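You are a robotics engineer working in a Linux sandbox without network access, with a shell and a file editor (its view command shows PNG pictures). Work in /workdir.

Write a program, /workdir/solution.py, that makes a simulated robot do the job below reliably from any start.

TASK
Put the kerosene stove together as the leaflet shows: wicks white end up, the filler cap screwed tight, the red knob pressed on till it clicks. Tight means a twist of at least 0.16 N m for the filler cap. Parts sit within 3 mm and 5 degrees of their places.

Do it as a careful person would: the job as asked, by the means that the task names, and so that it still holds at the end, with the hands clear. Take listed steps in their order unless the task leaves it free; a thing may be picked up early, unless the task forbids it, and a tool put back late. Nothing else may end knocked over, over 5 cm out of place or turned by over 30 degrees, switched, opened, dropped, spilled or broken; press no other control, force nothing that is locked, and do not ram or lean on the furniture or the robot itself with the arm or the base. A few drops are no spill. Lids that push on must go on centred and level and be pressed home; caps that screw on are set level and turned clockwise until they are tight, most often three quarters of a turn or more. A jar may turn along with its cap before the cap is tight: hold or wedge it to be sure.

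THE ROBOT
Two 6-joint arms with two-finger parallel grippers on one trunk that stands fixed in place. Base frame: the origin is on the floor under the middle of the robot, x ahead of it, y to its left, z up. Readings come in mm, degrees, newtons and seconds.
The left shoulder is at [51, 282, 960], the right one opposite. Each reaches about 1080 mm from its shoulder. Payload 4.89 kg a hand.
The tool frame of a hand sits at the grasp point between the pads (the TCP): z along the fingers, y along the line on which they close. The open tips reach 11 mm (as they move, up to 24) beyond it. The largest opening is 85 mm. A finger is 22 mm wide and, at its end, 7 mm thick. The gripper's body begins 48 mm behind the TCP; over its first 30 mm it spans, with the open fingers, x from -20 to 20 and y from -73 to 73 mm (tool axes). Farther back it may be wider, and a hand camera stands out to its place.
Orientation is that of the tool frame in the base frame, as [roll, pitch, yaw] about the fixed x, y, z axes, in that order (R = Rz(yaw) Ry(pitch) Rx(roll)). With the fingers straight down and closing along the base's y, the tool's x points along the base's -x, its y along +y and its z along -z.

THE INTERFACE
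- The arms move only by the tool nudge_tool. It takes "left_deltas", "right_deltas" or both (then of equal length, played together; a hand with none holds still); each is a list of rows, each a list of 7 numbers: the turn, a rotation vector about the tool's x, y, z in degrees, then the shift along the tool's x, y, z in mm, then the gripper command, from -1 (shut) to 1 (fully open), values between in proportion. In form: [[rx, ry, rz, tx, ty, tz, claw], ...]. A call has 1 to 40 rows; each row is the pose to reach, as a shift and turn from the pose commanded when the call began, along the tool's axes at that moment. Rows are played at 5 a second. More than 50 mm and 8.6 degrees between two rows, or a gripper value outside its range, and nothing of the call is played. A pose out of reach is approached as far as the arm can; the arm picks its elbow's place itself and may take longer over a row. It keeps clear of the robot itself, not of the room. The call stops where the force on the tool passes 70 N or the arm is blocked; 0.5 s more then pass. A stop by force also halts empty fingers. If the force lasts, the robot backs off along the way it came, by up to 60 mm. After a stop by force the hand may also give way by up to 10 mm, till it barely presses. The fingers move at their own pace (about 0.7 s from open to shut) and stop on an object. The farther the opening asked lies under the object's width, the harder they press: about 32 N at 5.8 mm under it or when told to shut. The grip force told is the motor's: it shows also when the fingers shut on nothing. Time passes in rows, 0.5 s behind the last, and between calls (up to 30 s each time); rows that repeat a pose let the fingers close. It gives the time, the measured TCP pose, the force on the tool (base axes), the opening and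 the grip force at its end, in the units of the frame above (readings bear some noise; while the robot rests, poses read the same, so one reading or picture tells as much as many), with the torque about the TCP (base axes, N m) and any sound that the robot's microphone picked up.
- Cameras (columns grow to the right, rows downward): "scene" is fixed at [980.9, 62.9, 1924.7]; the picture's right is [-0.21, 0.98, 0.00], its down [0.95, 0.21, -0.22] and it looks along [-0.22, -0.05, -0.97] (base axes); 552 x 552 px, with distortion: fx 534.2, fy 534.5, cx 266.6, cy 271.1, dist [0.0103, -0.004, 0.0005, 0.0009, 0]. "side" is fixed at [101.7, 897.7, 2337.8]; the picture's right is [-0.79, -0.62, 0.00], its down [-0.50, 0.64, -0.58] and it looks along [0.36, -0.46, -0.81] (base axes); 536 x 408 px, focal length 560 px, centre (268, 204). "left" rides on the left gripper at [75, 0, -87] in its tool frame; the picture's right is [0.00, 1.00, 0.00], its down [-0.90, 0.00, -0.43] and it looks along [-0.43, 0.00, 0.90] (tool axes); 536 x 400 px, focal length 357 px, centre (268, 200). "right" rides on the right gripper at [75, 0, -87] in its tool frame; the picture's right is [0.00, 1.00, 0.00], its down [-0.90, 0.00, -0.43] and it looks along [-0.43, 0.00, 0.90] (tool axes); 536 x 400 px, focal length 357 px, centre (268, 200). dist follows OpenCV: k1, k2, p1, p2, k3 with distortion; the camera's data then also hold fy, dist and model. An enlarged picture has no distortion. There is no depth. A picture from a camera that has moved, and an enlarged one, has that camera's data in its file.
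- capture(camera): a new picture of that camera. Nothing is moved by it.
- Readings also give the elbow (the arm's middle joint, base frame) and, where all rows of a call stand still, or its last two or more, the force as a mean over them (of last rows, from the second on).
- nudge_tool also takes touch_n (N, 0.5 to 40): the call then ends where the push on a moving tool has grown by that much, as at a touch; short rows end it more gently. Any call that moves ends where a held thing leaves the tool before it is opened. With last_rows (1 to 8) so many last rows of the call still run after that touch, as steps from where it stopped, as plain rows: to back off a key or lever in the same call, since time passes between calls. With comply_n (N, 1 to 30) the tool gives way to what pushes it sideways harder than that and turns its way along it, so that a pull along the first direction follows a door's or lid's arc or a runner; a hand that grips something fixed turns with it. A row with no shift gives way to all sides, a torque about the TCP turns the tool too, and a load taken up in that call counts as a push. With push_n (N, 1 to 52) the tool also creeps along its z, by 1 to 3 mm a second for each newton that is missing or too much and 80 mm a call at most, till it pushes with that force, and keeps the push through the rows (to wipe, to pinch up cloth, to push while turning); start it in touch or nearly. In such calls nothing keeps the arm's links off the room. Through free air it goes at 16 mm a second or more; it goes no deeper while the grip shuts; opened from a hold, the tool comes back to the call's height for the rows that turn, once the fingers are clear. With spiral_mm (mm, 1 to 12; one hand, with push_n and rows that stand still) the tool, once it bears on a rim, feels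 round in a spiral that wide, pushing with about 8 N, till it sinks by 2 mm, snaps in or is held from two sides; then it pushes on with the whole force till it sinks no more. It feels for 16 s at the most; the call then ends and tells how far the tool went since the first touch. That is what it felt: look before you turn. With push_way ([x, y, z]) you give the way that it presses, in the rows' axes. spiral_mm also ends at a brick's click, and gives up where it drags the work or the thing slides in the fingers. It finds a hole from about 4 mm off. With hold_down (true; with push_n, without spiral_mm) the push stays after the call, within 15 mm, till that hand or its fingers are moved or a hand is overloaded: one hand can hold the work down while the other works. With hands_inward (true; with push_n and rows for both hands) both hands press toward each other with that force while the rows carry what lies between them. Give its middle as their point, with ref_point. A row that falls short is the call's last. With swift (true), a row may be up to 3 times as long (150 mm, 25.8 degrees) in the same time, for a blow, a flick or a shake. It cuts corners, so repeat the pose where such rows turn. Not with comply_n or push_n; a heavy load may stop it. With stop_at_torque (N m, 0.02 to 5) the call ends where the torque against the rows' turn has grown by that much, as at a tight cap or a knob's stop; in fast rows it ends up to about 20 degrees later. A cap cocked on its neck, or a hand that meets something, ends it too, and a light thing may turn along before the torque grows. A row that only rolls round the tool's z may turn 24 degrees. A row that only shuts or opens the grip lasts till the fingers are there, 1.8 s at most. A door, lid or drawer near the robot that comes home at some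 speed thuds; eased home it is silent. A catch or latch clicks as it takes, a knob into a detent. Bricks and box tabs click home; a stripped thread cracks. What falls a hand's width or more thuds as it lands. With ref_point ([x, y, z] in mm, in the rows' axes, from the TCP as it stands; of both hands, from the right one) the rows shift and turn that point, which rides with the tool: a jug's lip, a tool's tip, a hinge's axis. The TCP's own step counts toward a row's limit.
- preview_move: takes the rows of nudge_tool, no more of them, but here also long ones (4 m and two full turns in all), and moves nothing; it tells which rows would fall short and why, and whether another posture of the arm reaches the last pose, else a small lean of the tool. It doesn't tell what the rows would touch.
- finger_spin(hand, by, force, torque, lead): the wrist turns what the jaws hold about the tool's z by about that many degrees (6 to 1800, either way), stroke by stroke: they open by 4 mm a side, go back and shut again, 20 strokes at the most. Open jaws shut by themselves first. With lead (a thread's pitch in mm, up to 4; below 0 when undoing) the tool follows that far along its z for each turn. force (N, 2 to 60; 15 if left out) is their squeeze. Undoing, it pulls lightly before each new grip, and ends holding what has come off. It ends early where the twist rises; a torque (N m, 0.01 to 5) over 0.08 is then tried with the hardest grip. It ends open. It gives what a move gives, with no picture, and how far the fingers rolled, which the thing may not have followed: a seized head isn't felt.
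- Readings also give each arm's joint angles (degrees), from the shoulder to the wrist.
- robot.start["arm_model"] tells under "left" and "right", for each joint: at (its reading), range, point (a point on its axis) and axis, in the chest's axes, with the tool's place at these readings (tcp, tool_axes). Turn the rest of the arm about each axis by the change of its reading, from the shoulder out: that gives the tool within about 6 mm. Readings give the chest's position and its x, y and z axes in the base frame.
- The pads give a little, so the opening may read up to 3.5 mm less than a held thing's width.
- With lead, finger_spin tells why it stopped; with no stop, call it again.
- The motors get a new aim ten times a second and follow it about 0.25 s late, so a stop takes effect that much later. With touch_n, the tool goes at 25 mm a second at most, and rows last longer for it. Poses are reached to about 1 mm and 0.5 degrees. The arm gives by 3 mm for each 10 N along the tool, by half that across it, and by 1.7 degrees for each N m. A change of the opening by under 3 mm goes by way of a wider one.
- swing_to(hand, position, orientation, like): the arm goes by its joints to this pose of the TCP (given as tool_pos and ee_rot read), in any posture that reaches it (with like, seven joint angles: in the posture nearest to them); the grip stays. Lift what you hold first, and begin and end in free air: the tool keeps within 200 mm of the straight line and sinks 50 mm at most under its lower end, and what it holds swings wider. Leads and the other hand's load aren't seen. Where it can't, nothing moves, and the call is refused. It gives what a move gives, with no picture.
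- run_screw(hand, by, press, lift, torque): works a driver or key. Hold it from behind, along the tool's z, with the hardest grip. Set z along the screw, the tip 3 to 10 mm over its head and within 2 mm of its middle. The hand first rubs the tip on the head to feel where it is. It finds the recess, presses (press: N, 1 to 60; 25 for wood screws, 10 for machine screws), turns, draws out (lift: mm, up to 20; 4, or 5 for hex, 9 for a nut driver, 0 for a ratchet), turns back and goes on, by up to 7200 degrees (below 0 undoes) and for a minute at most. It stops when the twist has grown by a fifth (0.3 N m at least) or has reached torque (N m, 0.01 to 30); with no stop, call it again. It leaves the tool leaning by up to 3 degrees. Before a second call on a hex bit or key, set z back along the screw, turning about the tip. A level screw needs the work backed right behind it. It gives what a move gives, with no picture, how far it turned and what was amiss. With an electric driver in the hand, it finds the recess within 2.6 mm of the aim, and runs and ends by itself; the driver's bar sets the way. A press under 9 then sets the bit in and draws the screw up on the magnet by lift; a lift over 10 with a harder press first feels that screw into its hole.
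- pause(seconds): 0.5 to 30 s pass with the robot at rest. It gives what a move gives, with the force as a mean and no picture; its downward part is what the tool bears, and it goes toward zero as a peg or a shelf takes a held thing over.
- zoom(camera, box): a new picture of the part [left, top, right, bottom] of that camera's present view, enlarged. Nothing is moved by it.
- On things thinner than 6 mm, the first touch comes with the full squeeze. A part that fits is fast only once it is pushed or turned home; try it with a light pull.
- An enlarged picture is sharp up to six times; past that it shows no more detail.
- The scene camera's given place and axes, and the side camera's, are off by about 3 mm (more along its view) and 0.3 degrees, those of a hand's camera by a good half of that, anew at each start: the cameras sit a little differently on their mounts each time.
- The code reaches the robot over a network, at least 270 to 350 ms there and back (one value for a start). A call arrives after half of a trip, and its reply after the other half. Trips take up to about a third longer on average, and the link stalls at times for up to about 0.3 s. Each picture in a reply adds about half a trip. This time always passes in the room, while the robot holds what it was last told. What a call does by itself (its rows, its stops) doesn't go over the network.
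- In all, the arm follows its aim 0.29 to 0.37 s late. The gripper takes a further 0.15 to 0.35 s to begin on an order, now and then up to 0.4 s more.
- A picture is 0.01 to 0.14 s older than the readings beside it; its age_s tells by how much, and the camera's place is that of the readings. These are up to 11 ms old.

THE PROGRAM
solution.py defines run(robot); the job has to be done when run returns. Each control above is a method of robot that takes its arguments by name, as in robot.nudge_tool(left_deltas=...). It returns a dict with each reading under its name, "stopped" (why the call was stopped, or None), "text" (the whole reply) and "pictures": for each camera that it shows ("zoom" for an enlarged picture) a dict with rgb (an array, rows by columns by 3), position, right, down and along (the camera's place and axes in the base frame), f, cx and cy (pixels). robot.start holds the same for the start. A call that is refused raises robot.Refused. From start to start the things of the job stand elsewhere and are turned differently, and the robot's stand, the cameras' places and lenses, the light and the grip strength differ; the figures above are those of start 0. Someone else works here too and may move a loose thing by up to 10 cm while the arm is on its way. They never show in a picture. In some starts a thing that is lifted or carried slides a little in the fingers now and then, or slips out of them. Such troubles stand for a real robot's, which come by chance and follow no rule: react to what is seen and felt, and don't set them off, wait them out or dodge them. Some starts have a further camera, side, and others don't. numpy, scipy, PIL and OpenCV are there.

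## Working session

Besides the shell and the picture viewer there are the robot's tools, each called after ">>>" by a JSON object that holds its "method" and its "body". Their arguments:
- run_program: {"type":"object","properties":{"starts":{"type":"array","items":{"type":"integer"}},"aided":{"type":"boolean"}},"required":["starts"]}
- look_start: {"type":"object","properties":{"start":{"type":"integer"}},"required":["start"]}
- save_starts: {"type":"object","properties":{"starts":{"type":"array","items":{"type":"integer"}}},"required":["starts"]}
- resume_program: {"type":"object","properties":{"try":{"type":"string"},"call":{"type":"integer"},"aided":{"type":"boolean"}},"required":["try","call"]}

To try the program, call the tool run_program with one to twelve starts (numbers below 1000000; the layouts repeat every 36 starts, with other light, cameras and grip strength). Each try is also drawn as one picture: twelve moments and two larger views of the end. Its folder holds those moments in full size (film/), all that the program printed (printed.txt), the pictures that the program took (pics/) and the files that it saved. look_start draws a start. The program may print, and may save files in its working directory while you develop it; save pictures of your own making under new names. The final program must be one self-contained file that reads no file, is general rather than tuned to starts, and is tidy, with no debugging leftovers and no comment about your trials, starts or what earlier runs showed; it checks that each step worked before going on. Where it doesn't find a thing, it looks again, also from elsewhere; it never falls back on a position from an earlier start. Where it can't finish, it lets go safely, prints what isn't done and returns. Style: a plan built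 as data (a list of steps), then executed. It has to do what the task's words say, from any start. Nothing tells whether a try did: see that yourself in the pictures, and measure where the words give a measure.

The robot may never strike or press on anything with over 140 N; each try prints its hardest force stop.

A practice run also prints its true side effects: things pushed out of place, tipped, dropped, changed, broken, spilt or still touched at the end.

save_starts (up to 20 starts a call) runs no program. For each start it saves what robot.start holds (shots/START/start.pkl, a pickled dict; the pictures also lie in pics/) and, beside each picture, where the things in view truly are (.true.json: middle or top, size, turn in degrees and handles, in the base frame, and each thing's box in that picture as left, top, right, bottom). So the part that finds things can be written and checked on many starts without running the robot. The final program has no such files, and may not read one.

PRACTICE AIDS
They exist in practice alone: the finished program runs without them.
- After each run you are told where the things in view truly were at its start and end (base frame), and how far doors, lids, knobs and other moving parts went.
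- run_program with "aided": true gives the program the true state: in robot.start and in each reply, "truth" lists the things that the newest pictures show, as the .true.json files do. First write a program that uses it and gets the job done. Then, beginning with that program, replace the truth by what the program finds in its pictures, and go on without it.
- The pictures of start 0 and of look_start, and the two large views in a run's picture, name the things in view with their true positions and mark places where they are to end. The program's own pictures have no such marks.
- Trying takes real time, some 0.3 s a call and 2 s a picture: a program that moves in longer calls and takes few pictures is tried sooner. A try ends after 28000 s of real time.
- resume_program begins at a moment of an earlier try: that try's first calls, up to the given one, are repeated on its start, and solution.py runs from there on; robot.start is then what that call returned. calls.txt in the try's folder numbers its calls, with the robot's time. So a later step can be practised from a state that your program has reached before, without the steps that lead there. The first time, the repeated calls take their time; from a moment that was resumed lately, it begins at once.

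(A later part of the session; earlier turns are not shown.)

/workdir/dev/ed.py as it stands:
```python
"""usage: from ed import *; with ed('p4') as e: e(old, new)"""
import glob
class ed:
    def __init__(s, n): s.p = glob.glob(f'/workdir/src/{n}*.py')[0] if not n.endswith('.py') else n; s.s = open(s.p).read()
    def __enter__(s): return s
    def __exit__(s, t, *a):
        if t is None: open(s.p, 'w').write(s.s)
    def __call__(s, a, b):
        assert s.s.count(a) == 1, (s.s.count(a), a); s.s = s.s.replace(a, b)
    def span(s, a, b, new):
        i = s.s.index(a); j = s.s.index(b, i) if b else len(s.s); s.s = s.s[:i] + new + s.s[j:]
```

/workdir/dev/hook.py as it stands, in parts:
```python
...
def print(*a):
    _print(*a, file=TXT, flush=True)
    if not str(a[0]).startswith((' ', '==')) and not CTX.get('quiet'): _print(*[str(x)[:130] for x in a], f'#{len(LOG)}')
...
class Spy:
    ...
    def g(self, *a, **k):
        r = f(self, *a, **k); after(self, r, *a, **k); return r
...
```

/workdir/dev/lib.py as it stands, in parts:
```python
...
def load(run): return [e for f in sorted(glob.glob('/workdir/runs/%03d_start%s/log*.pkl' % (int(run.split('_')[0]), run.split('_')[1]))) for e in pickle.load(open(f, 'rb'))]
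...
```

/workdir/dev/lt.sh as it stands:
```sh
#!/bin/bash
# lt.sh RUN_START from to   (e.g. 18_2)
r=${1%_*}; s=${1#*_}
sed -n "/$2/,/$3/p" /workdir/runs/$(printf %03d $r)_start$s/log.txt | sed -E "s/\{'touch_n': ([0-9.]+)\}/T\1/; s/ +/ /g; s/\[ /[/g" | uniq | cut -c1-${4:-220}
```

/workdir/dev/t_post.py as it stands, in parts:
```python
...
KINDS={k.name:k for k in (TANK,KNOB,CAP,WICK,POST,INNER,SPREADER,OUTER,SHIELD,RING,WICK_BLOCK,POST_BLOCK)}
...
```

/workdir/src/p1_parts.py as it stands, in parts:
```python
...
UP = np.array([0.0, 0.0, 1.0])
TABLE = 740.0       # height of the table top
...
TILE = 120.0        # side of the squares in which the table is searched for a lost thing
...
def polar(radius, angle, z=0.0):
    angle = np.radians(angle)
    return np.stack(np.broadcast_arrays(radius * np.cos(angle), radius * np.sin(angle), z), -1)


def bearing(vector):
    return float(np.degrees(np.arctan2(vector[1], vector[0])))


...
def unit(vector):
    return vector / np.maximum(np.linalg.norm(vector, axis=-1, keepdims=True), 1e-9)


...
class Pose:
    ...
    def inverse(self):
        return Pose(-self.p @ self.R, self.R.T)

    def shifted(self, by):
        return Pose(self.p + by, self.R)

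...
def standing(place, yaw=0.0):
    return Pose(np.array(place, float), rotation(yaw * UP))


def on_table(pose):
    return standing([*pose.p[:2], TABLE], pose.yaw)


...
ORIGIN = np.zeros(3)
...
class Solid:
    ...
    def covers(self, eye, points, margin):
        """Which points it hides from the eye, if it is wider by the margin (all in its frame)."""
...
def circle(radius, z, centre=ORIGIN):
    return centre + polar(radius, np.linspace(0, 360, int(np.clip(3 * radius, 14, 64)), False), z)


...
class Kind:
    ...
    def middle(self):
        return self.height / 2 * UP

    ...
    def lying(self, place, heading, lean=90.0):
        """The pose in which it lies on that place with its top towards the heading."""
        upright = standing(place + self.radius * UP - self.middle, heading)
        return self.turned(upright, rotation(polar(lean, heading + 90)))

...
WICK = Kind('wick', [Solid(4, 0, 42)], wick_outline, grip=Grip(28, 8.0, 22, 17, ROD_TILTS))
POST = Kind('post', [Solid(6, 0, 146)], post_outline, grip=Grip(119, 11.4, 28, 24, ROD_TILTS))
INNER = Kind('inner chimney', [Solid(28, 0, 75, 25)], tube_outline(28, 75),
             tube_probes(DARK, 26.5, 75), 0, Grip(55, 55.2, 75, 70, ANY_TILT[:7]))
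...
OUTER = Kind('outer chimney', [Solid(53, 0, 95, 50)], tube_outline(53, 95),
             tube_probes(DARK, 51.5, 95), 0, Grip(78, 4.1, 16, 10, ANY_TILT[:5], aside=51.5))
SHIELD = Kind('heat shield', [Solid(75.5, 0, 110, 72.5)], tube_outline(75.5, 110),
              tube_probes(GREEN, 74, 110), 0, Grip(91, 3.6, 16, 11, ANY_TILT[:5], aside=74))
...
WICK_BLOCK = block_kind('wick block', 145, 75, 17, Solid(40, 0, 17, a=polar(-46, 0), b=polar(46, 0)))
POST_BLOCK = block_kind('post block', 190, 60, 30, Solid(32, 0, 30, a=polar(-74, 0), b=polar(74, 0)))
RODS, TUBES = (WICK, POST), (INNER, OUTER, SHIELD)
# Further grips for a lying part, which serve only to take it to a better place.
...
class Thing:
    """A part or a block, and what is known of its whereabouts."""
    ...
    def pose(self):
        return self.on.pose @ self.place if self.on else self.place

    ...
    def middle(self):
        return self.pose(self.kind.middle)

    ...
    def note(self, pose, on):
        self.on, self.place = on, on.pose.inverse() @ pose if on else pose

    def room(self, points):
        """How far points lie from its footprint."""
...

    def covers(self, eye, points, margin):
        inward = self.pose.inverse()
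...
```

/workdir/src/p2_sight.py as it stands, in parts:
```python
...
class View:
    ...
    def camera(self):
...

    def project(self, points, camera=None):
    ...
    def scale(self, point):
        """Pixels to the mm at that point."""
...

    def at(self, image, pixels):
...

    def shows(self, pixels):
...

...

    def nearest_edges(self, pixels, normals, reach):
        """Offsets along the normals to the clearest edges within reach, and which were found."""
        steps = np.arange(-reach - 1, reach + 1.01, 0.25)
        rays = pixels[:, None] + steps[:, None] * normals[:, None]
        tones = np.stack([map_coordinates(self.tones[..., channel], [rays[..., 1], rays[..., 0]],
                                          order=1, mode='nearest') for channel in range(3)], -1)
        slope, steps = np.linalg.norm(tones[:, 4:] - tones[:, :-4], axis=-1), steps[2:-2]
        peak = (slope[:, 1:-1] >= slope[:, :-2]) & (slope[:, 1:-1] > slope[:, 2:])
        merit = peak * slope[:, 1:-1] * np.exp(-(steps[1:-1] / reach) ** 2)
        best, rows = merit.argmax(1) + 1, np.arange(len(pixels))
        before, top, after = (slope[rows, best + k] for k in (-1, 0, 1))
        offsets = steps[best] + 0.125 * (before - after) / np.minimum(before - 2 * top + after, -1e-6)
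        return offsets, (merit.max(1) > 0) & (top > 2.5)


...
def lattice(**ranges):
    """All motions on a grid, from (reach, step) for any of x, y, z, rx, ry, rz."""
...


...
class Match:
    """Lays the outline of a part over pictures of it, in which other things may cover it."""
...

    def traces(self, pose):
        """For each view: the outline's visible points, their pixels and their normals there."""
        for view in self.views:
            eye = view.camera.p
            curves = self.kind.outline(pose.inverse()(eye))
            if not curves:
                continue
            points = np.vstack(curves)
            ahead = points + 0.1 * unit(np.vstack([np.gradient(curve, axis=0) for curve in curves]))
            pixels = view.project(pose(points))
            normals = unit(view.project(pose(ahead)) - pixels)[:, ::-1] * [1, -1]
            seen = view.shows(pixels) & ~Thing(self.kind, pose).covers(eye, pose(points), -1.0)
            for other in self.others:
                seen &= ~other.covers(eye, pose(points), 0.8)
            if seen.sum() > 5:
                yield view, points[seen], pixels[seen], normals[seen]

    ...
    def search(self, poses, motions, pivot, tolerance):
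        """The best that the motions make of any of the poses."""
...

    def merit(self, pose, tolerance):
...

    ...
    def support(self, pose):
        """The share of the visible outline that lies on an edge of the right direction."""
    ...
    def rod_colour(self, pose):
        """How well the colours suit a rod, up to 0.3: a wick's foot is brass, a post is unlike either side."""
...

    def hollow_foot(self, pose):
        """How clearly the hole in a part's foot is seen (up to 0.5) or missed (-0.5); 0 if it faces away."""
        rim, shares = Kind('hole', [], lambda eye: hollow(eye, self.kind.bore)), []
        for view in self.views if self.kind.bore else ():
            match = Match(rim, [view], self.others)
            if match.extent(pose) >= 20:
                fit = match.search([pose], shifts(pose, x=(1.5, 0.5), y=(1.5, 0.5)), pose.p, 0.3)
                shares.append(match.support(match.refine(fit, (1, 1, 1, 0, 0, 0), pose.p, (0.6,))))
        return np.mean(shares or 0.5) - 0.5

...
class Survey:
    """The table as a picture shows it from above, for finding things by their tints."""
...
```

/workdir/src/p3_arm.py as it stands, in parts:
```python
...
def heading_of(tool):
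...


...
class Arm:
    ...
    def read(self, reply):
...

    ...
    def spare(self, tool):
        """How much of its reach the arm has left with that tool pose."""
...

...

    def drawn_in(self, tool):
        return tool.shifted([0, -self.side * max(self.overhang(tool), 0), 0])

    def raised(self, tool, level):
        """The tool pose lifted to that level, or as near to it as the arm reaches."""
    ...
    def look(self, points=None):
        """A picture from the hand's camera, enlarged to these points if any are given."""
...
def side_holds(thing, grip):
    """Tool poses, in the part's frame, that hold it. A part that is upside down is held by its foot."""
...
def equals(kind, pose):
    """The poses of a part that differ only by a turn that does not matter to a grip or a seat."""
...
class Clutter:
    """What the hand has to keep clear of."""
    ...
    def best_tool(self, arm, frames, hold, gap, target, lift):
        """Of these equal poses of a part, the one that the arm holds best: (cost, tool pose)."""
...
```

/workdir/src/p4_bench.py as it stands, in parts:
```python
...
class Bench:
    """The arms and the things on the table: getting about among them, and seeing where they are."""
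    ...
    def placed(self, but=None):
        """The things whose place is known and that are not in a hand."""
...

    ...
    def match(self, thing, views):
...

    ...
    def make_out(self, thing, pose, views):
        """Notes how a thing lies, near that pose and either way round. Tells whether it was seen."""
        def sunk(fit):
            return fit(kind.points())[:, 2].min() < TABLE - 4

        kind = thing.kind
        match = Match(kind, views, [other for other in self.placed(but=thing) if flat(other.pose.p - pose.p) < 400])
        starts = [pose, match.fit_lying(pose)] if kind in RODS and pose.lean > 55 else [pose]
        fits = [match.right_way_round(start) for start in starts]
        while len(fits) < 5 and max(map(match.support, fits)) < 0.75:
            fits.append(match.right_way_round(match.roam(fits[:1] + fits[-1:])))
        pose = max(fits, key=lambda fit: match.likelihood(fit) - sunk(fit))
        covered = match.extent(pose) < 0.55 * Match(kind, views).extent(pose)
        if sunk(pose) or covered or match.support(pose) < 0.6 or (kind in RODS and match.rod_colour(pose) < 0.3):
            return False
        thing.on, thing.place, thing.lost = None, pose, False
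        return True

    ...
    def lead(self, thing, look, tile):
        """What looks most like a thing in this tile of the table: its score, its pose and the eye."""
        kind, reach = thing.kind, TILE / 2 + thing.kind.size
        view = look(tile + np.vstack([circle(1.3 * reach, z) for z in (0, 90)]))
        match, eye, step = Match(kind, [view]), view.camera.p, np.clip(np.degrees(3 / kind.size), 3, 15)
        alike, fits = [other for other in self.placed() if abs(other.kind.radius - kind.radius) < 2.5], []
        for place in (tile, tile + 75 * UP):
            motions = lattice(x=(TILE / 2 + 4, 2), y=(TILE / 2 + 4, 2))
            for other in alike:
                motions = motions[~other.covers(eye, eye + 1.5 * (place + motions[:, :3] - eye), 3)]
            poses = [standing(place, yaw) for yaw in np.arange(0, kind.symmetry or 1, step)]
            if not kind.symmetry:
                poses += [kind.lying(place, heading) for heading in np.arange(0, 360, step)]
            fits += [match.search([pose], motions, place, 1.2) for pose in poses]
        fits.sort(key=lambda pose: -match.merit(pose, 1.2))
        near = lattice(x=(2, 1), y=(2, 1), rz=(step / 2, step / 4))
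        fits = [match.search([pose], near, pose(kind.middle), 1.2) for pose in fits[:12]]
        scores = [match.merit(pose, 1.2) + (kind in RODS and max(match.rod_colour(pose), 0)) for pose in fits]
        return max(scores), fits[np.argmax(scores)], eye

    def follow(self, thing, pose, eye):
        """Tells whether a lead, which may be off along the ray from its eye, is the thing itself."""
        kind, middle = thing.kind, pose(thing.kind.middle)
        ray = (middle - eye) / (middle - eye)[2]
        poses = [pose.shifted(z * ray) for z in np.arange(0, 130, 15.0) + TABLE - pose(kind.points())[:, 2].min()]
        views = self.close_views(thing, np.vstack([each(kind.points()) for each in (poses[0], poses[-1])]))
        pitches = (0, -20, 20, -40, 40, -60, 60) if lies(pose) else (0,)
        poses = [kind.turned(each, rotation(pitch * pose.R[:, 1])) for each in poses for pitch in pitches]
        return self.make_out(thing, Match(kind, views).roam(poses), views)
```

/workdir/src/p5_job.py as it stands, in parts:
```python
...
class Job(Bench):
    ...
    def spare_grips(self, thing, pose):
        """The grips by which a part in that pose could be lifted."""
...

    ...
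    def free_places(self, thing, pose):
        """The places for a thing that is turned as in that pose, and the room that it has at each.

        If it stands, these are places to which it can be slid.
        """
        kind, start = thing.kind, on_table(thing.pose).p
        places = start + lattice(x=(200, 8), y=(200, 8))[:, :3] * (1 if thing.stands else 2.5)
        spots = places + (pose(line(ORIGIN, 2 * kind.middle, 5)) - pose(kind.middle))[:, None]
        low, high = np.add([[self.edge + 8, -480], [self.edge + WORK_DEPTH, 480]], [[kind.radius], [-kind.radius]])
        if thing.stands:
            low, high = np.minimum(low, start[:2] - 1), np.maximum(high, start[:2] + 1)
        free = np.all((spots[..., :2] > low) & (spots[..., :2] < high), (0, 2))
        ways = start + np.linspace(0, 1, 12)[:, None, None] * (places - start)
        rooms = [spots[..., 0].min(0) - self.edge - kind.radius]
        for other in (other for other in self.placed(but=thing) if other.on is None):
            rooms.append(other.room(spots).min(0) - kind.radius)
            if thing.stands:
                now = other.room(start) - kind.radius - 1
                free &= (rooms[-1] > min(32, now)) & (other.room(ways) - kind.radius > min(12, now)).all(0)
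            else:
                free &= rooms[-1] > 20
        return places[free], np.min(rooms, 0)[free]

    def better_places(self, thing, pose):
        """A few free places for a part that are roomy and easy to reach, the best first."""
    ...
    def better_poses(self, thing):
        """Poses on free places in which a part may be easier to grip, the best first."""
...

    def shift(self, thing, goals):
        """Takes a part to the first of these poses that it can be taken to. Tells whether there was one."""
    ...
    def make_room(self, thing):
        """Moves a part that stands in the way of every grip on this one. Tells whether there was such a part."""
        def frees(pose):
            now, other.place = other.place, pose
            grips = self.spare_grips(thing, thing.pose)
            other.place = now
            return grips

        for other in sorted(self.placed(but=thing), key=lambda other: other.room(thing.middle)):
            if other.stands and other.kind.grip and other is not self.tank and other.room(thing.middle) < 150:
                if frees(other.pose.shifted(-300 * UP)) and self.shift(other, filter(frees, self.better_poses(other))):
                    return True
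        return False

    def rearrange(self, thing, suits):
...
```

View /tmp/v.png

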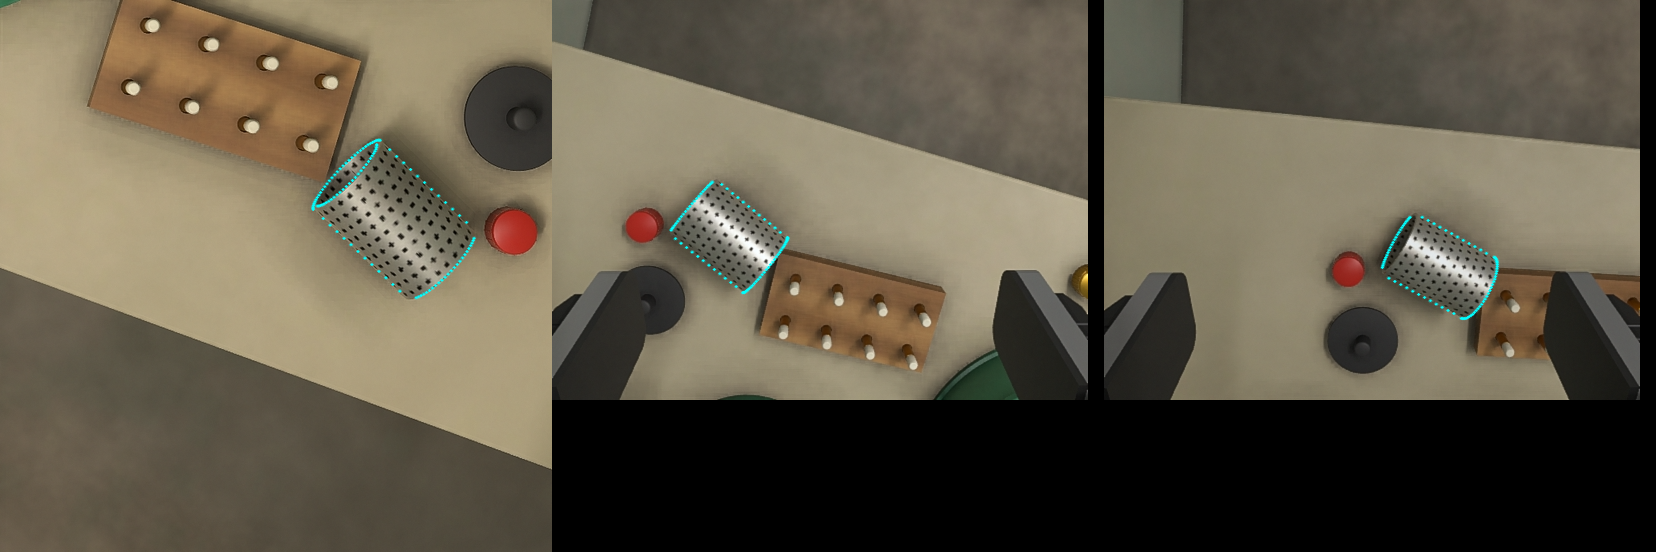

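```bash
cd /workdir/dev && cat > mkcases.py <<'E'
# collects, for each seek that went through leads: first 9 tile pictures, the things, the final pose, and all follow view sets
from t_post import *
import re
out=[]
TRUE={('47_16',236):INNER.lying(np.array([717,-300.5,740.]),66),('46_252',73):WICK.lying(np.array([648.3,-284.3,768]),137,24)}
for run in sys.argv[1:]:
    T=open('/workdir/runs/%03d_start%s/log.txt'%(int(run.split('_')[0]),run.split('_')[1])).read()
    if 'LEAD' not in T: continue
    L=load(run)
    if not L or 'things' not in L[0]: print('no log',run); continue
    leads=[]
    for l in T.split('\n'):
        m=re.match(r'  LEAD (\d+) \[ *(\S+) +(\S+)\]',l)
        if m: leads.append((int(m[1]),np.array([float(m[2]),float(m[3]),740])))
        m=re.match(r'found (.*?) on',l) or re.search(r': the (.*) is not found',l)
        if m and leads:
            name=m[1]; i0=leads[0][0]; true=TRUE.get((run,i0))
            if leads[-1][0]+3>=len(L): break
            sets=[]; j=i0
            while j<len(L) and (j<=leads[-1][0] or len(sets)%3 or not sets or j==leads[-1][0]+1):
                F=[f for f in L[j]['fits'] if f['kind']==name and len(f['views'])==3 and f['views'][0]==j]
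                if F:
                    sets.append((j,Pose(F[0]['p'],F[0]['R']),Pose(F[-1]['p'],F[-1]['R']),F[-1]['s'])); j+=2
                    if l.startswith('found') and j>leads[-1][0]:
                        mid=np.array(re.search(r'\[(.*?)\]',l)[1].split(),float)
                        if np.abs(sets[-1][2](KINDS[name].middle)-mid).max()<1.5: true=sets[-1][2]; break
                j+=1
            if true is not None:
                slim=lambda e:{**e,'fits':e['fits'][:1]}
                out.append(dict(name=f'{run}:{i0}',kind=name,true=(true.p,true.R),tiles=[(slim(L[i]),t) for i,t in leads[:18]],sets=[([slim(L[j+k]) for k in range(3)],(a.p,a.R),(b.p,b.R),s) for j,a,b,s in sets[:6]+sets[6:][-1:]]))
                print(out[-1]['name'],name,true(KINDS[name].middle).round(),round(true.lean),len(leads),[round(s[3],2) for s in sets],flush=True)
            leads=[]
    del L
    for c in out: pickle.dump(c,open(f'/tmp/cases/{c["name"]}.pkl','wb'))
    out=[]
E
mkdir -p /tmp/cases; python mkcases.py $(ls ../runs | grep -E "^04[23567]_" | sed -E 's/^0//; s/start//') 2>&1 | sed 's/np.float64//g; s/[()]//g'; du -sh /tmp/cases
```

```text
no log 42_217
no log 42_229
no log 42_230
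no log 43_12
no log 43_15
no log 43_18
no log 43_21
no log 43_3
no log 43_6
no log 43_9
45_12:52 wick [ 628. -146.  744.] 87 9 [0.7]
45_12:113 wick [ 752. -148.  744.] 88 9 [0.64]
45_3:184 post [741. 163. 745.] 91 9 [0.8, 0.75, 0.78]
45_6:211 wick [ 742. -204.  761.] 91 9 [0.8]
45_6:362 post [823. 241. 747.] 90 18 [0.43, 0.07, 0.77, 0.8]
45_6:402 post [802. 375. 749.] 88 9 [0.63]
45_6:425 post [821. 240. 747.] 88 9 [0.6, 0.61]
45_6:451 post [802. 375. 749.] 88 9 [0.61]
45_6:474 post [802. 375. 748.] 89 9 [0.66]
45_6:497 post [802. 375. 748.] 89 9 [0.62]
45_6:520 post [802. 376. 747.] 90 9 [0.63]
45_6:545 post [823. 241. 747.] 90 9 [0.8]
45_6:570 post [823. 241. 747.] 90 9 [0.82]
45_6:595 post [823. 241. 747.] 90 9 [0.76]
45_6:620 post [823. 241. 747.] 90 9 [0.79]
45_9:86 wick [ 725. -120.  761.] 91 9 [0.8]
46_252:73 wick [ 648. -284.  772.] 24 80 [0.3, 0.0, 0.31, 0.75, 0.27, 0.46, 0.83, 0.8, 0.0, 0.09, 0.35, 0.69, 0.86, 0.39, 0.26]
46_254:113 inner chimney [ 859. -174.  769.] 89 18 [0.0, 0.68, 0.5, 0.77]
46_255:86 wick [ 700. -409.  761.] 92 9 [0.81]
46_255:165 inner chimney [ 859. -394.  769.] 89 9 [0.73]
46_255:196 inner chimney [ 814. -109.  848.] 82 9 [0.81]
47_1:53 outer chimney [1064. -387.  793.] 89 9 [0.76]
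47_10:49 outer chimney [ 930. -452.  793.] 89 9 [0.77]
47_14:38 outer chimney [ 977. -350.  794.] 90 9 [0.24, 0.27, 0.64]
47_14:79 inner chimney [ 816. -327.  769.] 90 9 [0.62, 0.67]
47_14:131 inner chimney [ 857. -328.  768.] 89 9 [0.64]
47_14:179 inner chimney [ 836. -184.  769.] 90 9 [0.7]
47_14:214 outer chimney [ 932. -411.  793.] 90 9 [0.64]
47_16:54 outer chimney [1106. -252.  792.] 89 9 [0.89]
47_16:100 inner chimney [ 893. -503.  768.] 89 9 [0.28, 0.29, 0.68]
47_16:150 outer chimney [ 933. -388.  793.] 90 9 [0.61]
47_16:176 outer chimney [ 933. -388.  792.] 90 9 [0.63]
47_16:236 inner chimney [ 717. -300.  768.] 90 80 [0.56, 0.75, 0.22, 0.69, 0.41, 0.33, 0.25, 0.0, 0.0, 0.23, 0.25, 0.43, 0.0, 0.32, 0.5]
47_2:39 outer chimney [1092. -398.  794.] 90 9 [0.7]
47_2:101 inner chimney [ 838. -353.  769.] 90 9 [0.74]
47_2:188 inner chimney [ 901. -440.  769.] 89 9 [0.7]
47_2:224 inner chimney [ 879. -343.  769.] 90 9 [0.7]
47_2:284 outer chimney [1039. -400.  794.] 90 18 [0.59, 0.18, 0.24, 0.64]
47_5:39 outer chimney [ 985. -303.  794.] 90 9 [0.64]
47_5:105 inner chimney [ 910. -335.  768.] 88 9 [0.68]
47_5:138 inner chimney [ 877. -414.  769.] 90 9 [0.66]
47_5:172 inner chimney [ 916. -322.  775.] 79 9 [0.66]
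47_5:204 outer chimney [1035. -334.  793.] 89 9 [0.83]
47_5:276 inner chimney [ 808. -271.  768.] 89 9 [0.7, 0.13, 0.6]
47_5:316 inner chimney [ 879. -369.  769.] 89 9 [0.62]
47_5:354 outer chimney [1013. -372.  793.] 90 9 [0.69]
206M	/tmp/cases
```

```bash
cd /workdir/dev && python - <<'E'
import sys; sys.path.insert(0,'/workdir/dev')
from ed import *
with ed('p2') as e:
    e('''    def nearest_edges(''','''    def dotted(self, scale):
        """Where the picture shows small dark dots, such as the holes in a chimney's wall."""
        size = 2 * round(2 * scale) + 1
        if ('dots', size) not in self.fields:
            grey = np.log(self.tones.sum(-1))
            dots = cv2.morphologyEx(grey, cv2.MORPH_BLACKHAT, np.ones((size, size)))
            self.fields['dots', size] = cv2.dilate(dots, np.ones((2 * size, 2 * size))) > 0.08
        return self.fields['dots', size]

    def nearest_edges(''')
    e('''    def hollow_foot(''','''    def perforation(self, pose):
        """How much of the side of a chimney that faces the cameras is dotted, up to 1."""
        dotted = []
        for view in self.views:
            angles = bearing(pose.inverse()(view.camera.p)) + np.linspace(-50, 50, 6)
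            points = pose(polar(self.kind.radius, angles, np.linspace(8, self.kind.height - 8, 6)[:, None]).reshape(-1, 3))
            pixels = view.project(points)[self.in_sight(view, points)]
            dotted += list(view.at(view.dotted(view.scale(pose.p)), pixels))
        return sum(dotted) / max(len(dotted), 12)

    def hollow_foot(''')
    e('''            seen = view.shows(pixels) & ~Thing(self.kind, pose).covers(eye, pose(points), -1.0)
            for other in self.others:
                seen &= ~other.covers(eye, pose(points), 0.8)
''','''            seen = self.in_sight(view, pose(points)) & ~Thing(self.kind, pose).covers(eye, pose(points), -1.0)
''')
    e('''    def traces(self, pose):''','''    def in_sight(self, view, points):
        covered = [other.covers(view.camera.p, points, 0.8) for other in self.others]
        return view.shows(view.project(points)) & ~np.any(covered, 0)

    def traces(self, pose):''')
E
cat > t_cases.py <<'E'
from t_post import *
def all_cases(pat=''):
    for f in sorted(glob.glob('/tmp/cases/*.pkl')):
        c=pickle.load(open(f,'rb'))
        if re.search(pat,c['kind']+c['name']): c['true']=Pose(*c['true']); c['kind']=KINDS[c['kind']]; yield c
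def v_of(e): return view([e],0)
def bench(e):
    b=Bench.__new__(Bench); b.things=[Thing(KINDS[n],Pose(p,R)) for n,p,R in e['things']]; return b
if __name__=='__main__':
  for c in all_cases('chimney'):
    k=c['kind']; mid=c['true'](k.middle); s=f"{c['name']:10s} {k.name[:5]}"
    for grp in (c['tiles'][:9],c['tiles'][9:]):
        if grp:
            e,t=min(grp,key=lambda x:np.abs(x[1]-mid)[:2].max()); s+=f" tile {Match(k,[v_of(e)],bench(e).things).perforation(c['true']):.2f}"
    for E,a,b,sup in c['sets']:
        b=Pose(*b); s+=f" | {'T' if np.linalg.norm(b(k.middle)-mid)<8 else 'f'} {sup:.2f} {Match(k,[v_of(e) for e in E],bench(E[0]).things).perforation(b):.2f}"
    print(s)
E
python t_cases.py
```

```text
46_254:113 inner tile 1.00 tile 1.00 | f 0.00 0.00 | f 0.68 0.08 | f 0.50 0.08 | T 0.77 1.00
46_255:165 inner tile 1.00 | T 0.73 1.00
46_255:196 inner tile 1.00 | T 0.81 1.00
47_10:49   outer tile 1.00 | T 0.77 1.00
47_14:131  inner tile 1.00 | T 0.64 1.00
47_14:179  inner tile 1.00 | T 0.70 1.00
47_14:214  outer tile 1.00 | T 0.64 1.00
47_14:38   outer tile 1.00 | f 0.24 0.10 | f 0.27 0.10 | T 0.64 1.00
47_14:79   inner tile 1.00 | f 0.62 0.19 | T 0.67 1.00
47_16:100  inner tile 1.00 | f 0.28 0.00 | f 0.29 0.00 | T 0.68 1.00
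47_16:150  outer tile 1.00 | T 0.61 1.00
47_16:176  outer tile 1.00 | T 0.63 1.00
47_16:236  inner tile 1.00 tile 1.00 | f 0.56 0.24 | f 0.75 0.18 | f 0.22 0.10 | f 0.69 0.18 | f 0.41 0.00 | f 0.33 0.00 | f 0.50 0.75
47_16:54   outer tile 1.00 | T 0.89 1.00
47_1:53    outer tile 1.00 | T 0.76 1.00
47_2:101   inner tile 1.00 | T 0.74 1.00
47_2:188   inner tile 1.00 | T 0.70 1.00
47_2:224   inner tile 1.00 | T 0.70 1.00
47_2:284   outer tile 1.00 tile 1.00 | T 0.59 1.00 | f 0.18 1.00 | f 0.24 0.20 | T 0.64 1.00
47_2:39    outer tile 1.00 | T 0.70 1.00
47_5:105   inner tile 1.00 | T 0.68 1.00
47_5:138   inner tile 1.00 | T 0.66 1.00
47_5:172   inner tile 1.00 | T 0.66 1.00
47_5:204   outer tile 1.00 | T 0.83 1.00
47_5:276   inner tile 1.00 | f 0.70 0.08 | f 0.13 0.00 | T 0.60 1.00
47_5:316   inner tile 1.00 | T 0.62 1.00
47_5:354   outer tile 1.00 | T 0.69 1.00
47_5:39    outer tile 1.00 | T 0.64 1.00
```

```bash
cd /workdir/dev && python - <<'E'
import sys; sys.path.insert(0,'/workdir/dev')
from ed import *
with ed('p2') as e:
    e('''    def hollow_foot(''','''    def surface(self, pose):
        """How well what is seen within the outline suits the part; from 0.3 on it does."""
        if self.kind in CHIMNEYS:
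            return 0.5 * self.perforation(pose)
        return self.rod_colour(pose) if self.kind in RODS else 0.3

    def hollow_foot(''')
    e('''        dotted = []
        for view in self.views:
            angles = bearing(pose.inverse()(view.camera.p)) + np.linspace(-50, 50, 6)
            points = pose(polar(self.kind.radius, angles, np.linspace(8, self.kind.height - 8, 6)[:, None]).reshape(-1, 3))
''','''        dotted, heights = [], np.linspace(8, self.kind.height - 8, 6)[:, None]
        for view in self.views:
            angles = bearing(pose.inverse()(view.camera.p)) + np.linspace(-50, 50, 6)
            points = pose(polar(self.kind.radius, angles, heights).reshape(-1, 3))
''')
with ed('p1') as e:
    e('''RODS, TUBES = (WICK, POST), (INNER, OUTER, SHIELD)''','''RODS, CHIMNEYS, TUBES = (WICK, POST), (INNER, OUTER), (INNER, OUTER, SHIELD)''')
with ed('p4') as e:
    e('''        if sunk(pose) or covered or match.support(pose) < 0.6 or (kind in RODS and match.rod_colour(pose) < 0.3):
''','''        faint = match.support(pose) < (0.5 if kind in CHIMNEYS else 0.6)
        if sunk(pose) or covered or faint or match.surface(pose) < 0.3:
''')
    e.span('''        """What looks most like a thing in this tile''','''    def follow(''','''        """What looks most like a thing in this tile of the table: its score, its pose and the eye."""
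        def score(pose):
            return match.merit(pose, 1.2) + max(Match(kind, [view], others).surface(pose), 0)

        kind, reach, others = thing.kind, TILE / 2 + thing.kind.size, self.placed()
        view = look(tile + np.vstack([circle(1.3 * reach, z) for z in (0, 90)]))
        match, eye, step = Match(kind, [view]), view.camera.p, np.clip(np.degrees(3 / kind.size), 3, 15)
        alike, fits = [other for other in others if abs(other.kind.radius - kind.radius) < 2.5], []
        for place in (tile, tile + 75 * UP):
            motions = lattice(x=(TILE / 2 + 4, 2), y=(TILE / 2 + 4, 2))
            for other in alike:
                motions = motions[~other.covers(eye, eye + 1.5 * (place + motions[:, :3] - eye), 3)]
            poses = [standing(place, yaw) for yaw in np.arange(0, kind.symmetry or 1, step)]
            if not kind.symmetry:
                poses += [kind.lying(place, heading) for heading in np.arange(0, 360, step)]
                poses += [kind.lying(place, heading, 30) for heading in np.arange(0, 360, 2 * step)]
            fits += [match.search([pose], motions, place, 1.2) for pose in poses]
        near = lattice(x=(2, 1), y=(2, 1), rz=(step / 2, step / 4))
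        fits = [match.search([pose], near, pose(kind.middle), 1.2) for pose in sorted(fits, key=score)[-12:]]
        pose = max(fits, key=score)
        return score(pose), pose, eye

''')
E
cat > t_lead3.py <<'E'
from t_cases import *
import time
part=int(sys.argv[1])
for n,c in enumerate(all_cases(sys.argv[2] if len(sys.argv)>2 else '')):
    if n%2!=part or (c['name'].startswith('45_6:') and int(c['name'][5:])>430): continue
    k=c['kind']; mid=c['true'](k.middle); s=f"{c['name']:10s} {k.name[:5]}"; t0=time.time()
    for grp in (c['tiles'][:9],c['tiles'][9:]):
        R=[]
        for e,t in grp:
            v=v_of(e); sc,p,eye=bench(e).lead(Thing(k),lambda pts:v,t)
            d=np.linalg.norm(v.project(p(k.middle))-v.project(mid))/v.scale(mid); R.append((sc,d<10,p.lean))
        s+=' | '+' '.join(f"{'T' if ok else 'f'}{sc:.2f}/{l:.0f}" for sc,ok,l in sorted(R,reverse=True)[:5])
    print(s,f'{time.time()-t0:.0f}s',flush=True)
E
(timeout 575 python t_lead3.py 0 > /tmp/l0.txt 2>&1 &) ; timeout 570 python t_lead3.py 1 > /tmp/l1.txt 2>&1; cat /tmp/l0.txt /tmp/l1.txt | sort
```

```text
45_12:113  wick | T1.14/90 f1.13/90 f0.91/0 f0.91/0 f0.90/0 |  86s
45_12:52   wick | T1.17/90 f0.94/0 f0.91/0 f0.62/90 f0.56/90 |  86s
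45_3:184   post | f1.07/90 f1.06/90 f1.00/30 f0.99/30 f0.99/90 |  203s
45_6:211   wick | T0.95/90 T0.95/90 f0.64/30 f0.61/30 f0.61/30 |  75s
45_6:402   post | f1.07/30 f0.96/30 f0.96/30 f0.95/30 f0.88/30 |  210s
45_9:86    wick | T1.16/90 f0.92/30 f0.82/30 f0.79/30 f0.73/30 |  77s
```

```bash
cd /workdir/dev && pkill -f t_lead3; pkill -f t_mc2; python - <<'E'
import sys; sys.path.insert(0,'/workdir/dev')
from ed import *
with ed('p4') as e:
    e('''                poses += [kind.lying(place, heading, 30) for heading in np.arange(0, 360, 2 * step)]
''','''            if kind is WICK:
                poses += [kind.lying(place, heading, 30) for heading in np.arange(0, 360, 2 * step)]
''')
E
cat > t_prof.py <<'E'
from t_cases import *
import cProfile, pstats
c=next(all_cases(sys.argv[1])); e,t=c['tiles'][0]; v=v_of(e)
cProfile.run("bench(e).lead(Thing(c['kind']),lambda pts:v,t)",'/tmp/prof'); pstats.Stats('/tmp/prof').sort_stats('cumtime').print_stats(14)
E
python t_prof.py 45_12:113 | cut -c1-130 | tail -20; uptime; nproc
```

```text
   Ordered by: cumulative time
   List reduced from 188 to 14 due to restriction <14>

   ncalls  tottime  percall  cumtime  percall filename:lineno(function)
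        1    0.000    0.000    3.424    3.424 {built-in method builtins.exec}
        1    0.000    0.000    3.424    3.424 <string>:1(<module>)
        1    0.007    0.007    3.424    3.424 <string>:1529(lead)
      293    0.552    0.002    2.517    0.009 <string>:586(scores)
      146    0.004    0.000    2.335    0.016 <string>:597(search)
      871    0.027    0.000    1.083    0.001 <string>:571(traces)
      147    0.001    0.000    1.046    0.007 <string>:1531(score)
     2961    0.971    0.000    0.971    0.000 <string>:476(project)
   415/40    0.001    0.000    0.953    0.024 {built-in method builtins.sorted}
      147    0.001    0.000    0.832    0.006 <string>:749(surface)
      147    0.005    0.000    0.832    0.006 <string>:725(rod_colour)
     3549    0.018    0.000    0.706    0.000 <string>:449(covers)
      440    0.007    0.000    0.671    0.002 <string>:567(in_sight)
     6783    0.312    0.000    0.630    0.000 <string>:154(covers)


 15:34:28 up  3:14,  0 users,  load average: 0.87, 2.44, 2.54
2
```

```bash
cd /workdir/dev && export OMP_NUM_THREADS=1 OPENBLAS_NUM_THREADS=1; (timeout 1500 python t_lead3.py 0 "46_|47_1[46]|47_2:284|47_5:276|45_3|45_6:362|45_6:402" > /tmp/l0.txt 2>&1 &) ; (timeout 1500 python t_lead3.py 1 "46_|47_1[46]|47_2:284|47_5:276|45_3|45_6:362|45_6:402" > /tmp/l1.txt 2>&1 &); cd ..; grep -vE "^   see|LEAD" runs/047_start10/log.txt | grep -A12 -m1 "== stand" | cut -c1-150;  grep -vE "^   see|LEAD" runs/047_start5/log.txt | grep -B9 "slipped" | cut -c1-150; grep -vE "^   see|LEAD" runs/047_start2/log.txt | grep -B7 "slipped" | cut -c1-150
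```

```text
== stand outer chimney (423s real, call 94)
   95r t269 n11 [ 942.5 -379.   896.1] F[-0.2  0.5 -0.1] g15.4/0  
   97r t271 n2 [ 942.9 -376.8  896.3] F[ 0.3  0.1 -0.2] g15.4/0 {'touch_n': 4} 
   98r t274 n10 [ 943.7 -376.1  855.2] F[ 1.5 -0.6 -0.2] g15.4/0 {'touch_n': 4} 
   99r t276 n2 [ 943.7 -376.2  855.4] F[-0.2  0.7  0. ] g2.8/39  
  GRASP heat shield right head -10 tilt 0 gap 2.8 hold [  0.6  74.  114.9]
   100r t278 n2 [ 943.5 -376.5  864.5] F[ 0.5  0.7 -2. ] g3.2/39  
   101r t279 n4 [ 944.6 -378.1  961.8] F[ 0.   0.  -1.8] g3.2/39  
   102r t281 n3 [ 931.2 -359.3  975.9] F[-0.9 -0.7 -2.1] g3.2/40  
  HELD heat shield True slid [-1.   0.3  0.7] turn [ 0.7  0.5 -0. ] 
   104r t286 n20 [ 928.8 -359.2  883.2] F[ 0.8 -0.5 -2. ] g3.2/39 {'touch_n': 4} 
   105r t292 n25 [ 928.7 -358.3  855.3] F[ 0.   0.5 -2.4] g3.2/39 {'touch_n': 3.0} TOUCH@23
   106r t294 n2 [ 928.8 -358.5  855.3] F[ 0.5 -0.5 -0.4] g10.7/0  
   86r t254 n14 [ 904.3 -407.4 1029.8] F[-0.7  0.3 -0.1] g84.8/0  
   88r t264 n8 [ 912.7 -370.7  874.4] F[-0.4  0.1  0.3] g16.5/0  
   90r t268 n10 [ 913.8 -372.2  831.9] F[ 0.8  0.6 -0.2] g16.5/0 {'touch_n': 4} 
   92r t270 n2 [ 914.4 -370.6  833. ] F[-0.2  0.2 -0.4] g16.5/0 {'touch_n': 4} 
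   93r t273 n10 [ 921.3 -342.8  805.7] F[-0.5 -0.1  0.5] g16.5/0 {'touch_n': 4} 
   94r t275 n2 [ 921.2 -342.8  805.7] F[-1.1 -0.1 -0.3] g4.1/36  
  GRASP outer chimney right head 75 tilt 33 gap 4.1 hold [-80.8 -51.5  66.1]
   95r t276 n2 [ 921.8 -343.4  814.8] F[ 0.6  0.1 -0.9] g4.1/36  
   96r t279 n6 [ 921.8 -343.3  959.2] F[ 0.  -0.2  0.9] g0.1/29  stopped in row 6 (right hand): the held thing left the tool; the commanded pose is no
stand outer chimney: the outer chimney slipped out of the fingers
--
   210r t567 n8 [ 808.3 -252.2 1004.7] F[0.5 0.5 0.2] g84.8/0  
   212r t571 n14 [ 827.3 -436.7 1005. ] F[-0.1 -0.5  0.6] g84.8/0  
   214r t582 n28 [ 864.7 -376.6  874.4] F[-0.3 -0.3  0.4] g75.1/0  
   216r t588 n16 [ 863.8 -376.5  803.2] F[ 0.  -0.4 -0.3] g75.1/0 {'touch_n': 4} 
   218r t592 n11 [ 886.9 -356.7  774.1] F[ 0.1 -1.1  0.1] g75.1/0 {'touch_n': 4} 
   219r t594 n2 [ 886.8 -356.7  774.1] F[0.4 0.5 0.5] g54.7/39  
  GRASP inner chimney right head -137 tilt 46 gap 54.7 hold [42.9  0.  54.7]
   220r t596 n6 [ 887.3 -357.5  805.4] F[ 0.  -0.2 -0.9] g54.7/40 {'touch_n': 12} 
   221r t599 n5 [ 886.5 -358.   927.6] F[-0.2 -1.   0.4] g0.1/32  stopped in row 5 (right hand): the held thing left the tool; the commanded pose is n
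stand inner chimney: the inner chimney slipped out of the fingers
--
   263r t735 n13 [ 770.1 -489.7 1006.2] F[-0.2  0.   0.4] g85.5/0  
   265r t744 n11 [ 903.6 -361.8  887.2] F[0.3 0.  0.3] g75.4/0  
   267r t750 n18 [ 902.1 -361.8  805.4] F[0.  0.7 0.9] g75.4/0 {'touch_n': 4} 
   269r t753 n10 [ 891.  -390.3  776.6] F[-0.4 -0.6 -0.6] g75.4/0 {'touch_n': 4} 
   270r t756 n2 [ 891.1 -390.1  777.1] F[-0.1 -1.2  2.2] g56.0/39  
  GRASP inner chimney right head 58 tilt 33 gap 56.0 hold [50.1  0.  44.2]
   271r t757 n2 [ 891.2 -390.   786.3] F[-0.9 -0.1 -0.6] g56.0/39  
   272r t760 n5 [ 891.8 -388.9  925.5] F[ 0.3  0.3 -0.7] g56.0/39  
   273r t762 n29 [ 889.9 -398.9  925.6] F[ 0.4 -0.3  0.5] g0.0/32  heard: thud | stopped in row 10 (right hand): the held thing left the tool; the com
stand inner chimney: the inner chimney slipped out of the fingers
   117r t338 n2 [ 954.4 -464.7  841. ] F[ 0.4 -0.3  0. ] g4.0/30  
  GRASP outer chimney right head -23 tilt 8 gap 4.0 hold [ 11.6  51.5 100.2]
   118r t340 n6 [ 954.9 -463.9  872.8] F[ 0.4 -0.2 -2. ] g4.0/29 {'touch_n': 12} 
   119r t342 n4 [ 954.9 -465.1  965.4] F[ 0.  -0.3 -1.4] g4.0/29  
   120r t344 n5 [ 983.2 -484.6  913.7] F[-0.1 -0.6 -1.4] g4.0/30  
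  HELD outer chimney True slid [ 0.3 -0.   0.8] turn [ 0.1 -0.1 -0. ] 
   122r t347 n10 [ 984.6 -482.4  888. ] F[-0.1  0.6  1. ] g0.2/26 {'touch_n': 4} stopped in row 8 (right hand): the held thing left the tool; the comm
stand outer chimney: the outer chimney slipped out of the fingers
--
   258r t684 n21 [ 953.3 -413.   888.5] F[-0.7  0.   0.3] g16.0/0  
   260r t686 n4 [ 960.3 -412.1  881.7] F[-0.4 -0.4  0. ] g16.0/0 {'touch_n': 4} 
   261r t689 n10 [ 961.  -411.6  842.4] F[-1.1 -0.6  0.9] g16.0/0 {'touch_n': 4} 
   262r t691 n2 [ 961.  -411.6  842.6] F[ 0.  -0.2  0.3] g3.9/30  
  GRASP outer chimney right head 0 tilt 8 gap 3.9 hold [ 12.8 -51.5 101.8]
   263r t693 n6 [ 960.9 -410.5  874.3] F[ 0.4  0.6 -1.2] g3.9/30 {'touch_n': 12} 
   264r t695 n4 [ 961.3 -413.   966.9] F[ 0.5  0.4 -0.4] g0.0/27  
stand outer chimney: the outer chimney slipped out of the fingers
```

```bash
cd /workdir/dev && export OMP_NUM_THREADS=1 OPENBLAS_NUM_THREADS=1; grep -m1 "^found" ../runs/047_start10/log.txt; python - <<'E'
from t_cases import *
from t_w import show
import types
def world_at(e):
    start=pickle.load(open('/workdir/shots/10/start.pkl','rb')); job=Job(types.SimpleNamespace(start=start)); job.edge=Survey(job.whole_scene).edge
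    job.things=bench(e).things; job.tank=job.things[0]
    for t in job.things:
        if t.kind in RODS: t.note(t.pose,[b for b in job.things if b.kind is (WICK_BLOCK if t.kind is WICK else POST_BLOCK)][0])
    return job
c=next(all_cases('47_10')); job=world_at(c['tiles'][0][0]); t=Thing(OUTER,c['true']); job.things.append(t); print(job.edge)
G=job.spare_grips(t,t.pose); print(len(G))
cl=Clutter(job.placed())
for tilt,hold in side_holds(t,G[0]):
    cost,tool=cl.best_tool(job.arms[1],equals(OUTER,t.pose),hold,16,t,60)
    if tool and cost<400: print(tilt,round(cost),round(heading_of(tool)),round(180-tool.lean))
print([(g(OUTER.middle).round().tolist(),round(g.lean)) for g in job.better_poses(t)])
E
```

```text
found outer chimney on None [ 929 -452  792] lean 89 to 170 
616.0
1
-29 260 -10 60
-29 69 -10 61
-36 34 -10 56
-36 35 -10 54
-43 24 -10 47
-43 13 -10 46
-50 22 -10 40
-50 10 -10 39
-57 20 -10 34
-57 9 -10 32
[]
```

```bash
cd /workdir/dev && python - <<'E'
import sys; sys.path.insert(0,'/workdir/dev')
from ed import *
with ed('p5') as e:
    e('''        kind, start = thing.kind, on_table(thing.pose).p
''','''        kind, start = thing.kind, np.array([*thing.middle[:2], TABLE])
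''')
    e('''        if thing.stands:
            low, high = np.minimum(low, start[:2] - 1), np.maximum(high, start[:2] + 1)
''','''        low, high = np.minimum(low, start[:2] - 1), np.maximum(high, start[:2] + 1)
''')
    e('''            else:
                free &= rooms[-1] > 20
        return places[free], np.min(rooms, 0)[free]
''','''        room = np.min(rooms, 0)
        if not thing.stands:
            free &= room > np.clip(room[free].max(initial=0) - 5, 4, 20)
        return places[free], room[free]
''')
    e('''        for other in sorted(self.placed(but=thing), key=lambda other: other.room(thing.middle)):
            if other.stands and other.kind.grip and other is not self.tank and other.room(thing.middle) < 150:
                if frees(other.pose.shifted(-300 * UP)) and self.shift(other, filter(frees, self.better_poses(other))):
                    return True
        return False
''','''        near = [other for other in self.placed(but=thing)
                if other.stands and other.kind.grip and other is not self.tank and other.room(thing.middle) < 150]
        for other in () if self.spare_grips(thing, thing.pose) else near:
            if frees(Pose(ORIGIN)) and self.shift(other, filter(frees, self.better_poses(other))):
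                return True
        return False
''')
with ed('p3') as e:
    e('''    def drawn_in(self, tool):
''','''    def drawn_in(self, tool):
        """The tool pose, shifted if need be to where the arm reaches it and has room."""
        tool = tool.shifted(1.3 * max(4 - self.spare(tool), 0) * unit((self.base - tool.p) * [1, 1, 0]))
''')
E
cat /tmp/l0.txt /tmp/l1.txt | sort
```

```text
(no output)
```

```bash
cd /workdir && dev/lt.sh 46_240 "== put wick 2" "== put wick 3" 150 | grep -vE "see (tank|heat|pan|post|flame|outer|inner)" | head -42; python dev/lv.py 46_240 "[45,46,60,57]" 4 0.8
```

```text
== put wick 2 in (235s real, call 123)
 124r t342 n10 [661.5 -314.3 907.3] F[0. 0.2 -0.4] g21.4/0 
 see wick block [45] 0.97/29 [679.6 -331.5 740.0 lean 0.0 yaw 91.3]
 see wick block [45] 1.00/30 [679.8 -336.9 740.0 lean 0.0 yaw 91.4]
 126r t347 n16 [659. -320.3 831.6] F[0.3 0.8 0. ] g21.4/0 T4 
 see wick [46] 0.38/42 [660.3 -318.4 745.0 lean 7.5 yaw 91.3]
put wick 2 in: the wick is not where it was expected
 128l t351 n12 [399.4 328.2 1040.9] F[0.1 0. 0.2] g85.2/0 
 129r t354 n7 [660.2 -320.5 1019.4] F[0. -1. -0.1] g21.4/0 
 130r t358 n13 [399.1 -328.8 1040.5] F[0.6 0.5 0.3] g21.4/0 
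 see wick block [51] 1.00/42 [678.0 -338.8 740.0 lean 0.0 yaw 90.9]
 see wick block [51] 0.92/37 [677.9 -331.2 740.0 lean 0.0 yaw 90.9]
 see wick block [51] 1.00/42 [678.0 -338.8 740.0 lean 0.0 yaw 90.9]
 140r t369 n10 [641.5 -321.2 1036.6] F[0. -0.7 0.5] g85.2/0 
 142r t372 n8 [554.3 -245. 1018.6] F[-0.9 -0.6 -0.6] g85.2/0 
 144r t377 n14 [584. -427.9 1020.3] F[0.4 1.3 -0.4] g85.2/0 
 see wick [56, 57, 58] 0.83/126 [660.5 -313.9 745.0 lean 1.0 yaw 91.4]
found wick on wick block [660 -313 765] lean 1 to 112 
 146r t381 n9 [659.2 -312.6 869.3] F[1. -0.1 -0.5] g22.2/0 
 see wick block [59] 0.98/43 [679.9 -331.0 740.0 lean 0.0 yaw 91.4]
 148r t384 n9 [659.9 -307.1 833.2] F[-0.2 -0.3 0.1] g22.2/0 T4 
 see wick block [60] 1.00/39 [679.7 -331.0 740.0 lean 0.0 yaw 91.2]
 see wick [60] 0.36/42 [660.4 -307.9 745.0 lean 8.4 yaw 91.3]
put wick 2 in: the wick is not where it was expected
 150r t387 n7 [660. -307.4 1021.8] F[-0.4 0.3 -0.3] g22.2/0 
 151r t391 n13 [399.9 -326.6 1039.1] F[0.2 0.4 -0.5] g22.2/0 
 see wick block [65] 0.98/42 [677.9 -330.1 740.0 lean 0.0 yaw 90.9]
 161r t402 n10 [642.9 -311.9 1038.7] F[0.2 -0.4 0.6] g85.1/0 
 163r t405 n8 [551.2 -234.2 1020.2] F[0.4 0.4 -0.3] g85.1/0 
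 165r t410 n14 [587.6 -417.1 1020.4] F[0.3 0.2 0.4] g85.1/0 
 see wick [70, 71, 72] 0.83/126 [660.3 -313.4 745.0 lean 0.3 yaw 91.2]
found wick on wick block [660 -313 765] lean 0 to -176 
 167r t416 n16 [659.5 -313.3 870.8] F[0.1 -0.2 0.5] g21.6/0 
 see wick block [73] 1.00/22 [679.7 -331.3 740.0 lean 0.0 yaw 91.3]
 169r t419 n9 [659.6 -314.3 832.1] F[-0.5 -0.1 0.2] g21.4/0 T4 
 see wick [74] 0.81/42 [660.3 -313.4 745.0 lean 0.4 yaw 91.3]
 171r t422 n2 [662.6 -314. 881.9] F[1.1 -0.8 0.2] g22.0/0 
 172r t424 n9 [659.3 -313.8 883.6] F[-0.7 0.3 0.3] g22.0/0 
 173r t428 n12 [659. -313.6 834.1] F[-0.1 -0.3 0. ] g21.5/0 T4 
 174r t430 n9 [658.4 -313.4 797.5] F[-0.4 0. 0.1] g21.5/0 T4 
 175r t432 n2 [658.3 -313.4 797.6] F[-0.1 0.3 0.8] g7.8/31 
 GRASP wick right head 1 tilt 1 gap 7.8 hold [-1.7 0. 52.5]
(320, 1716, 3)
```

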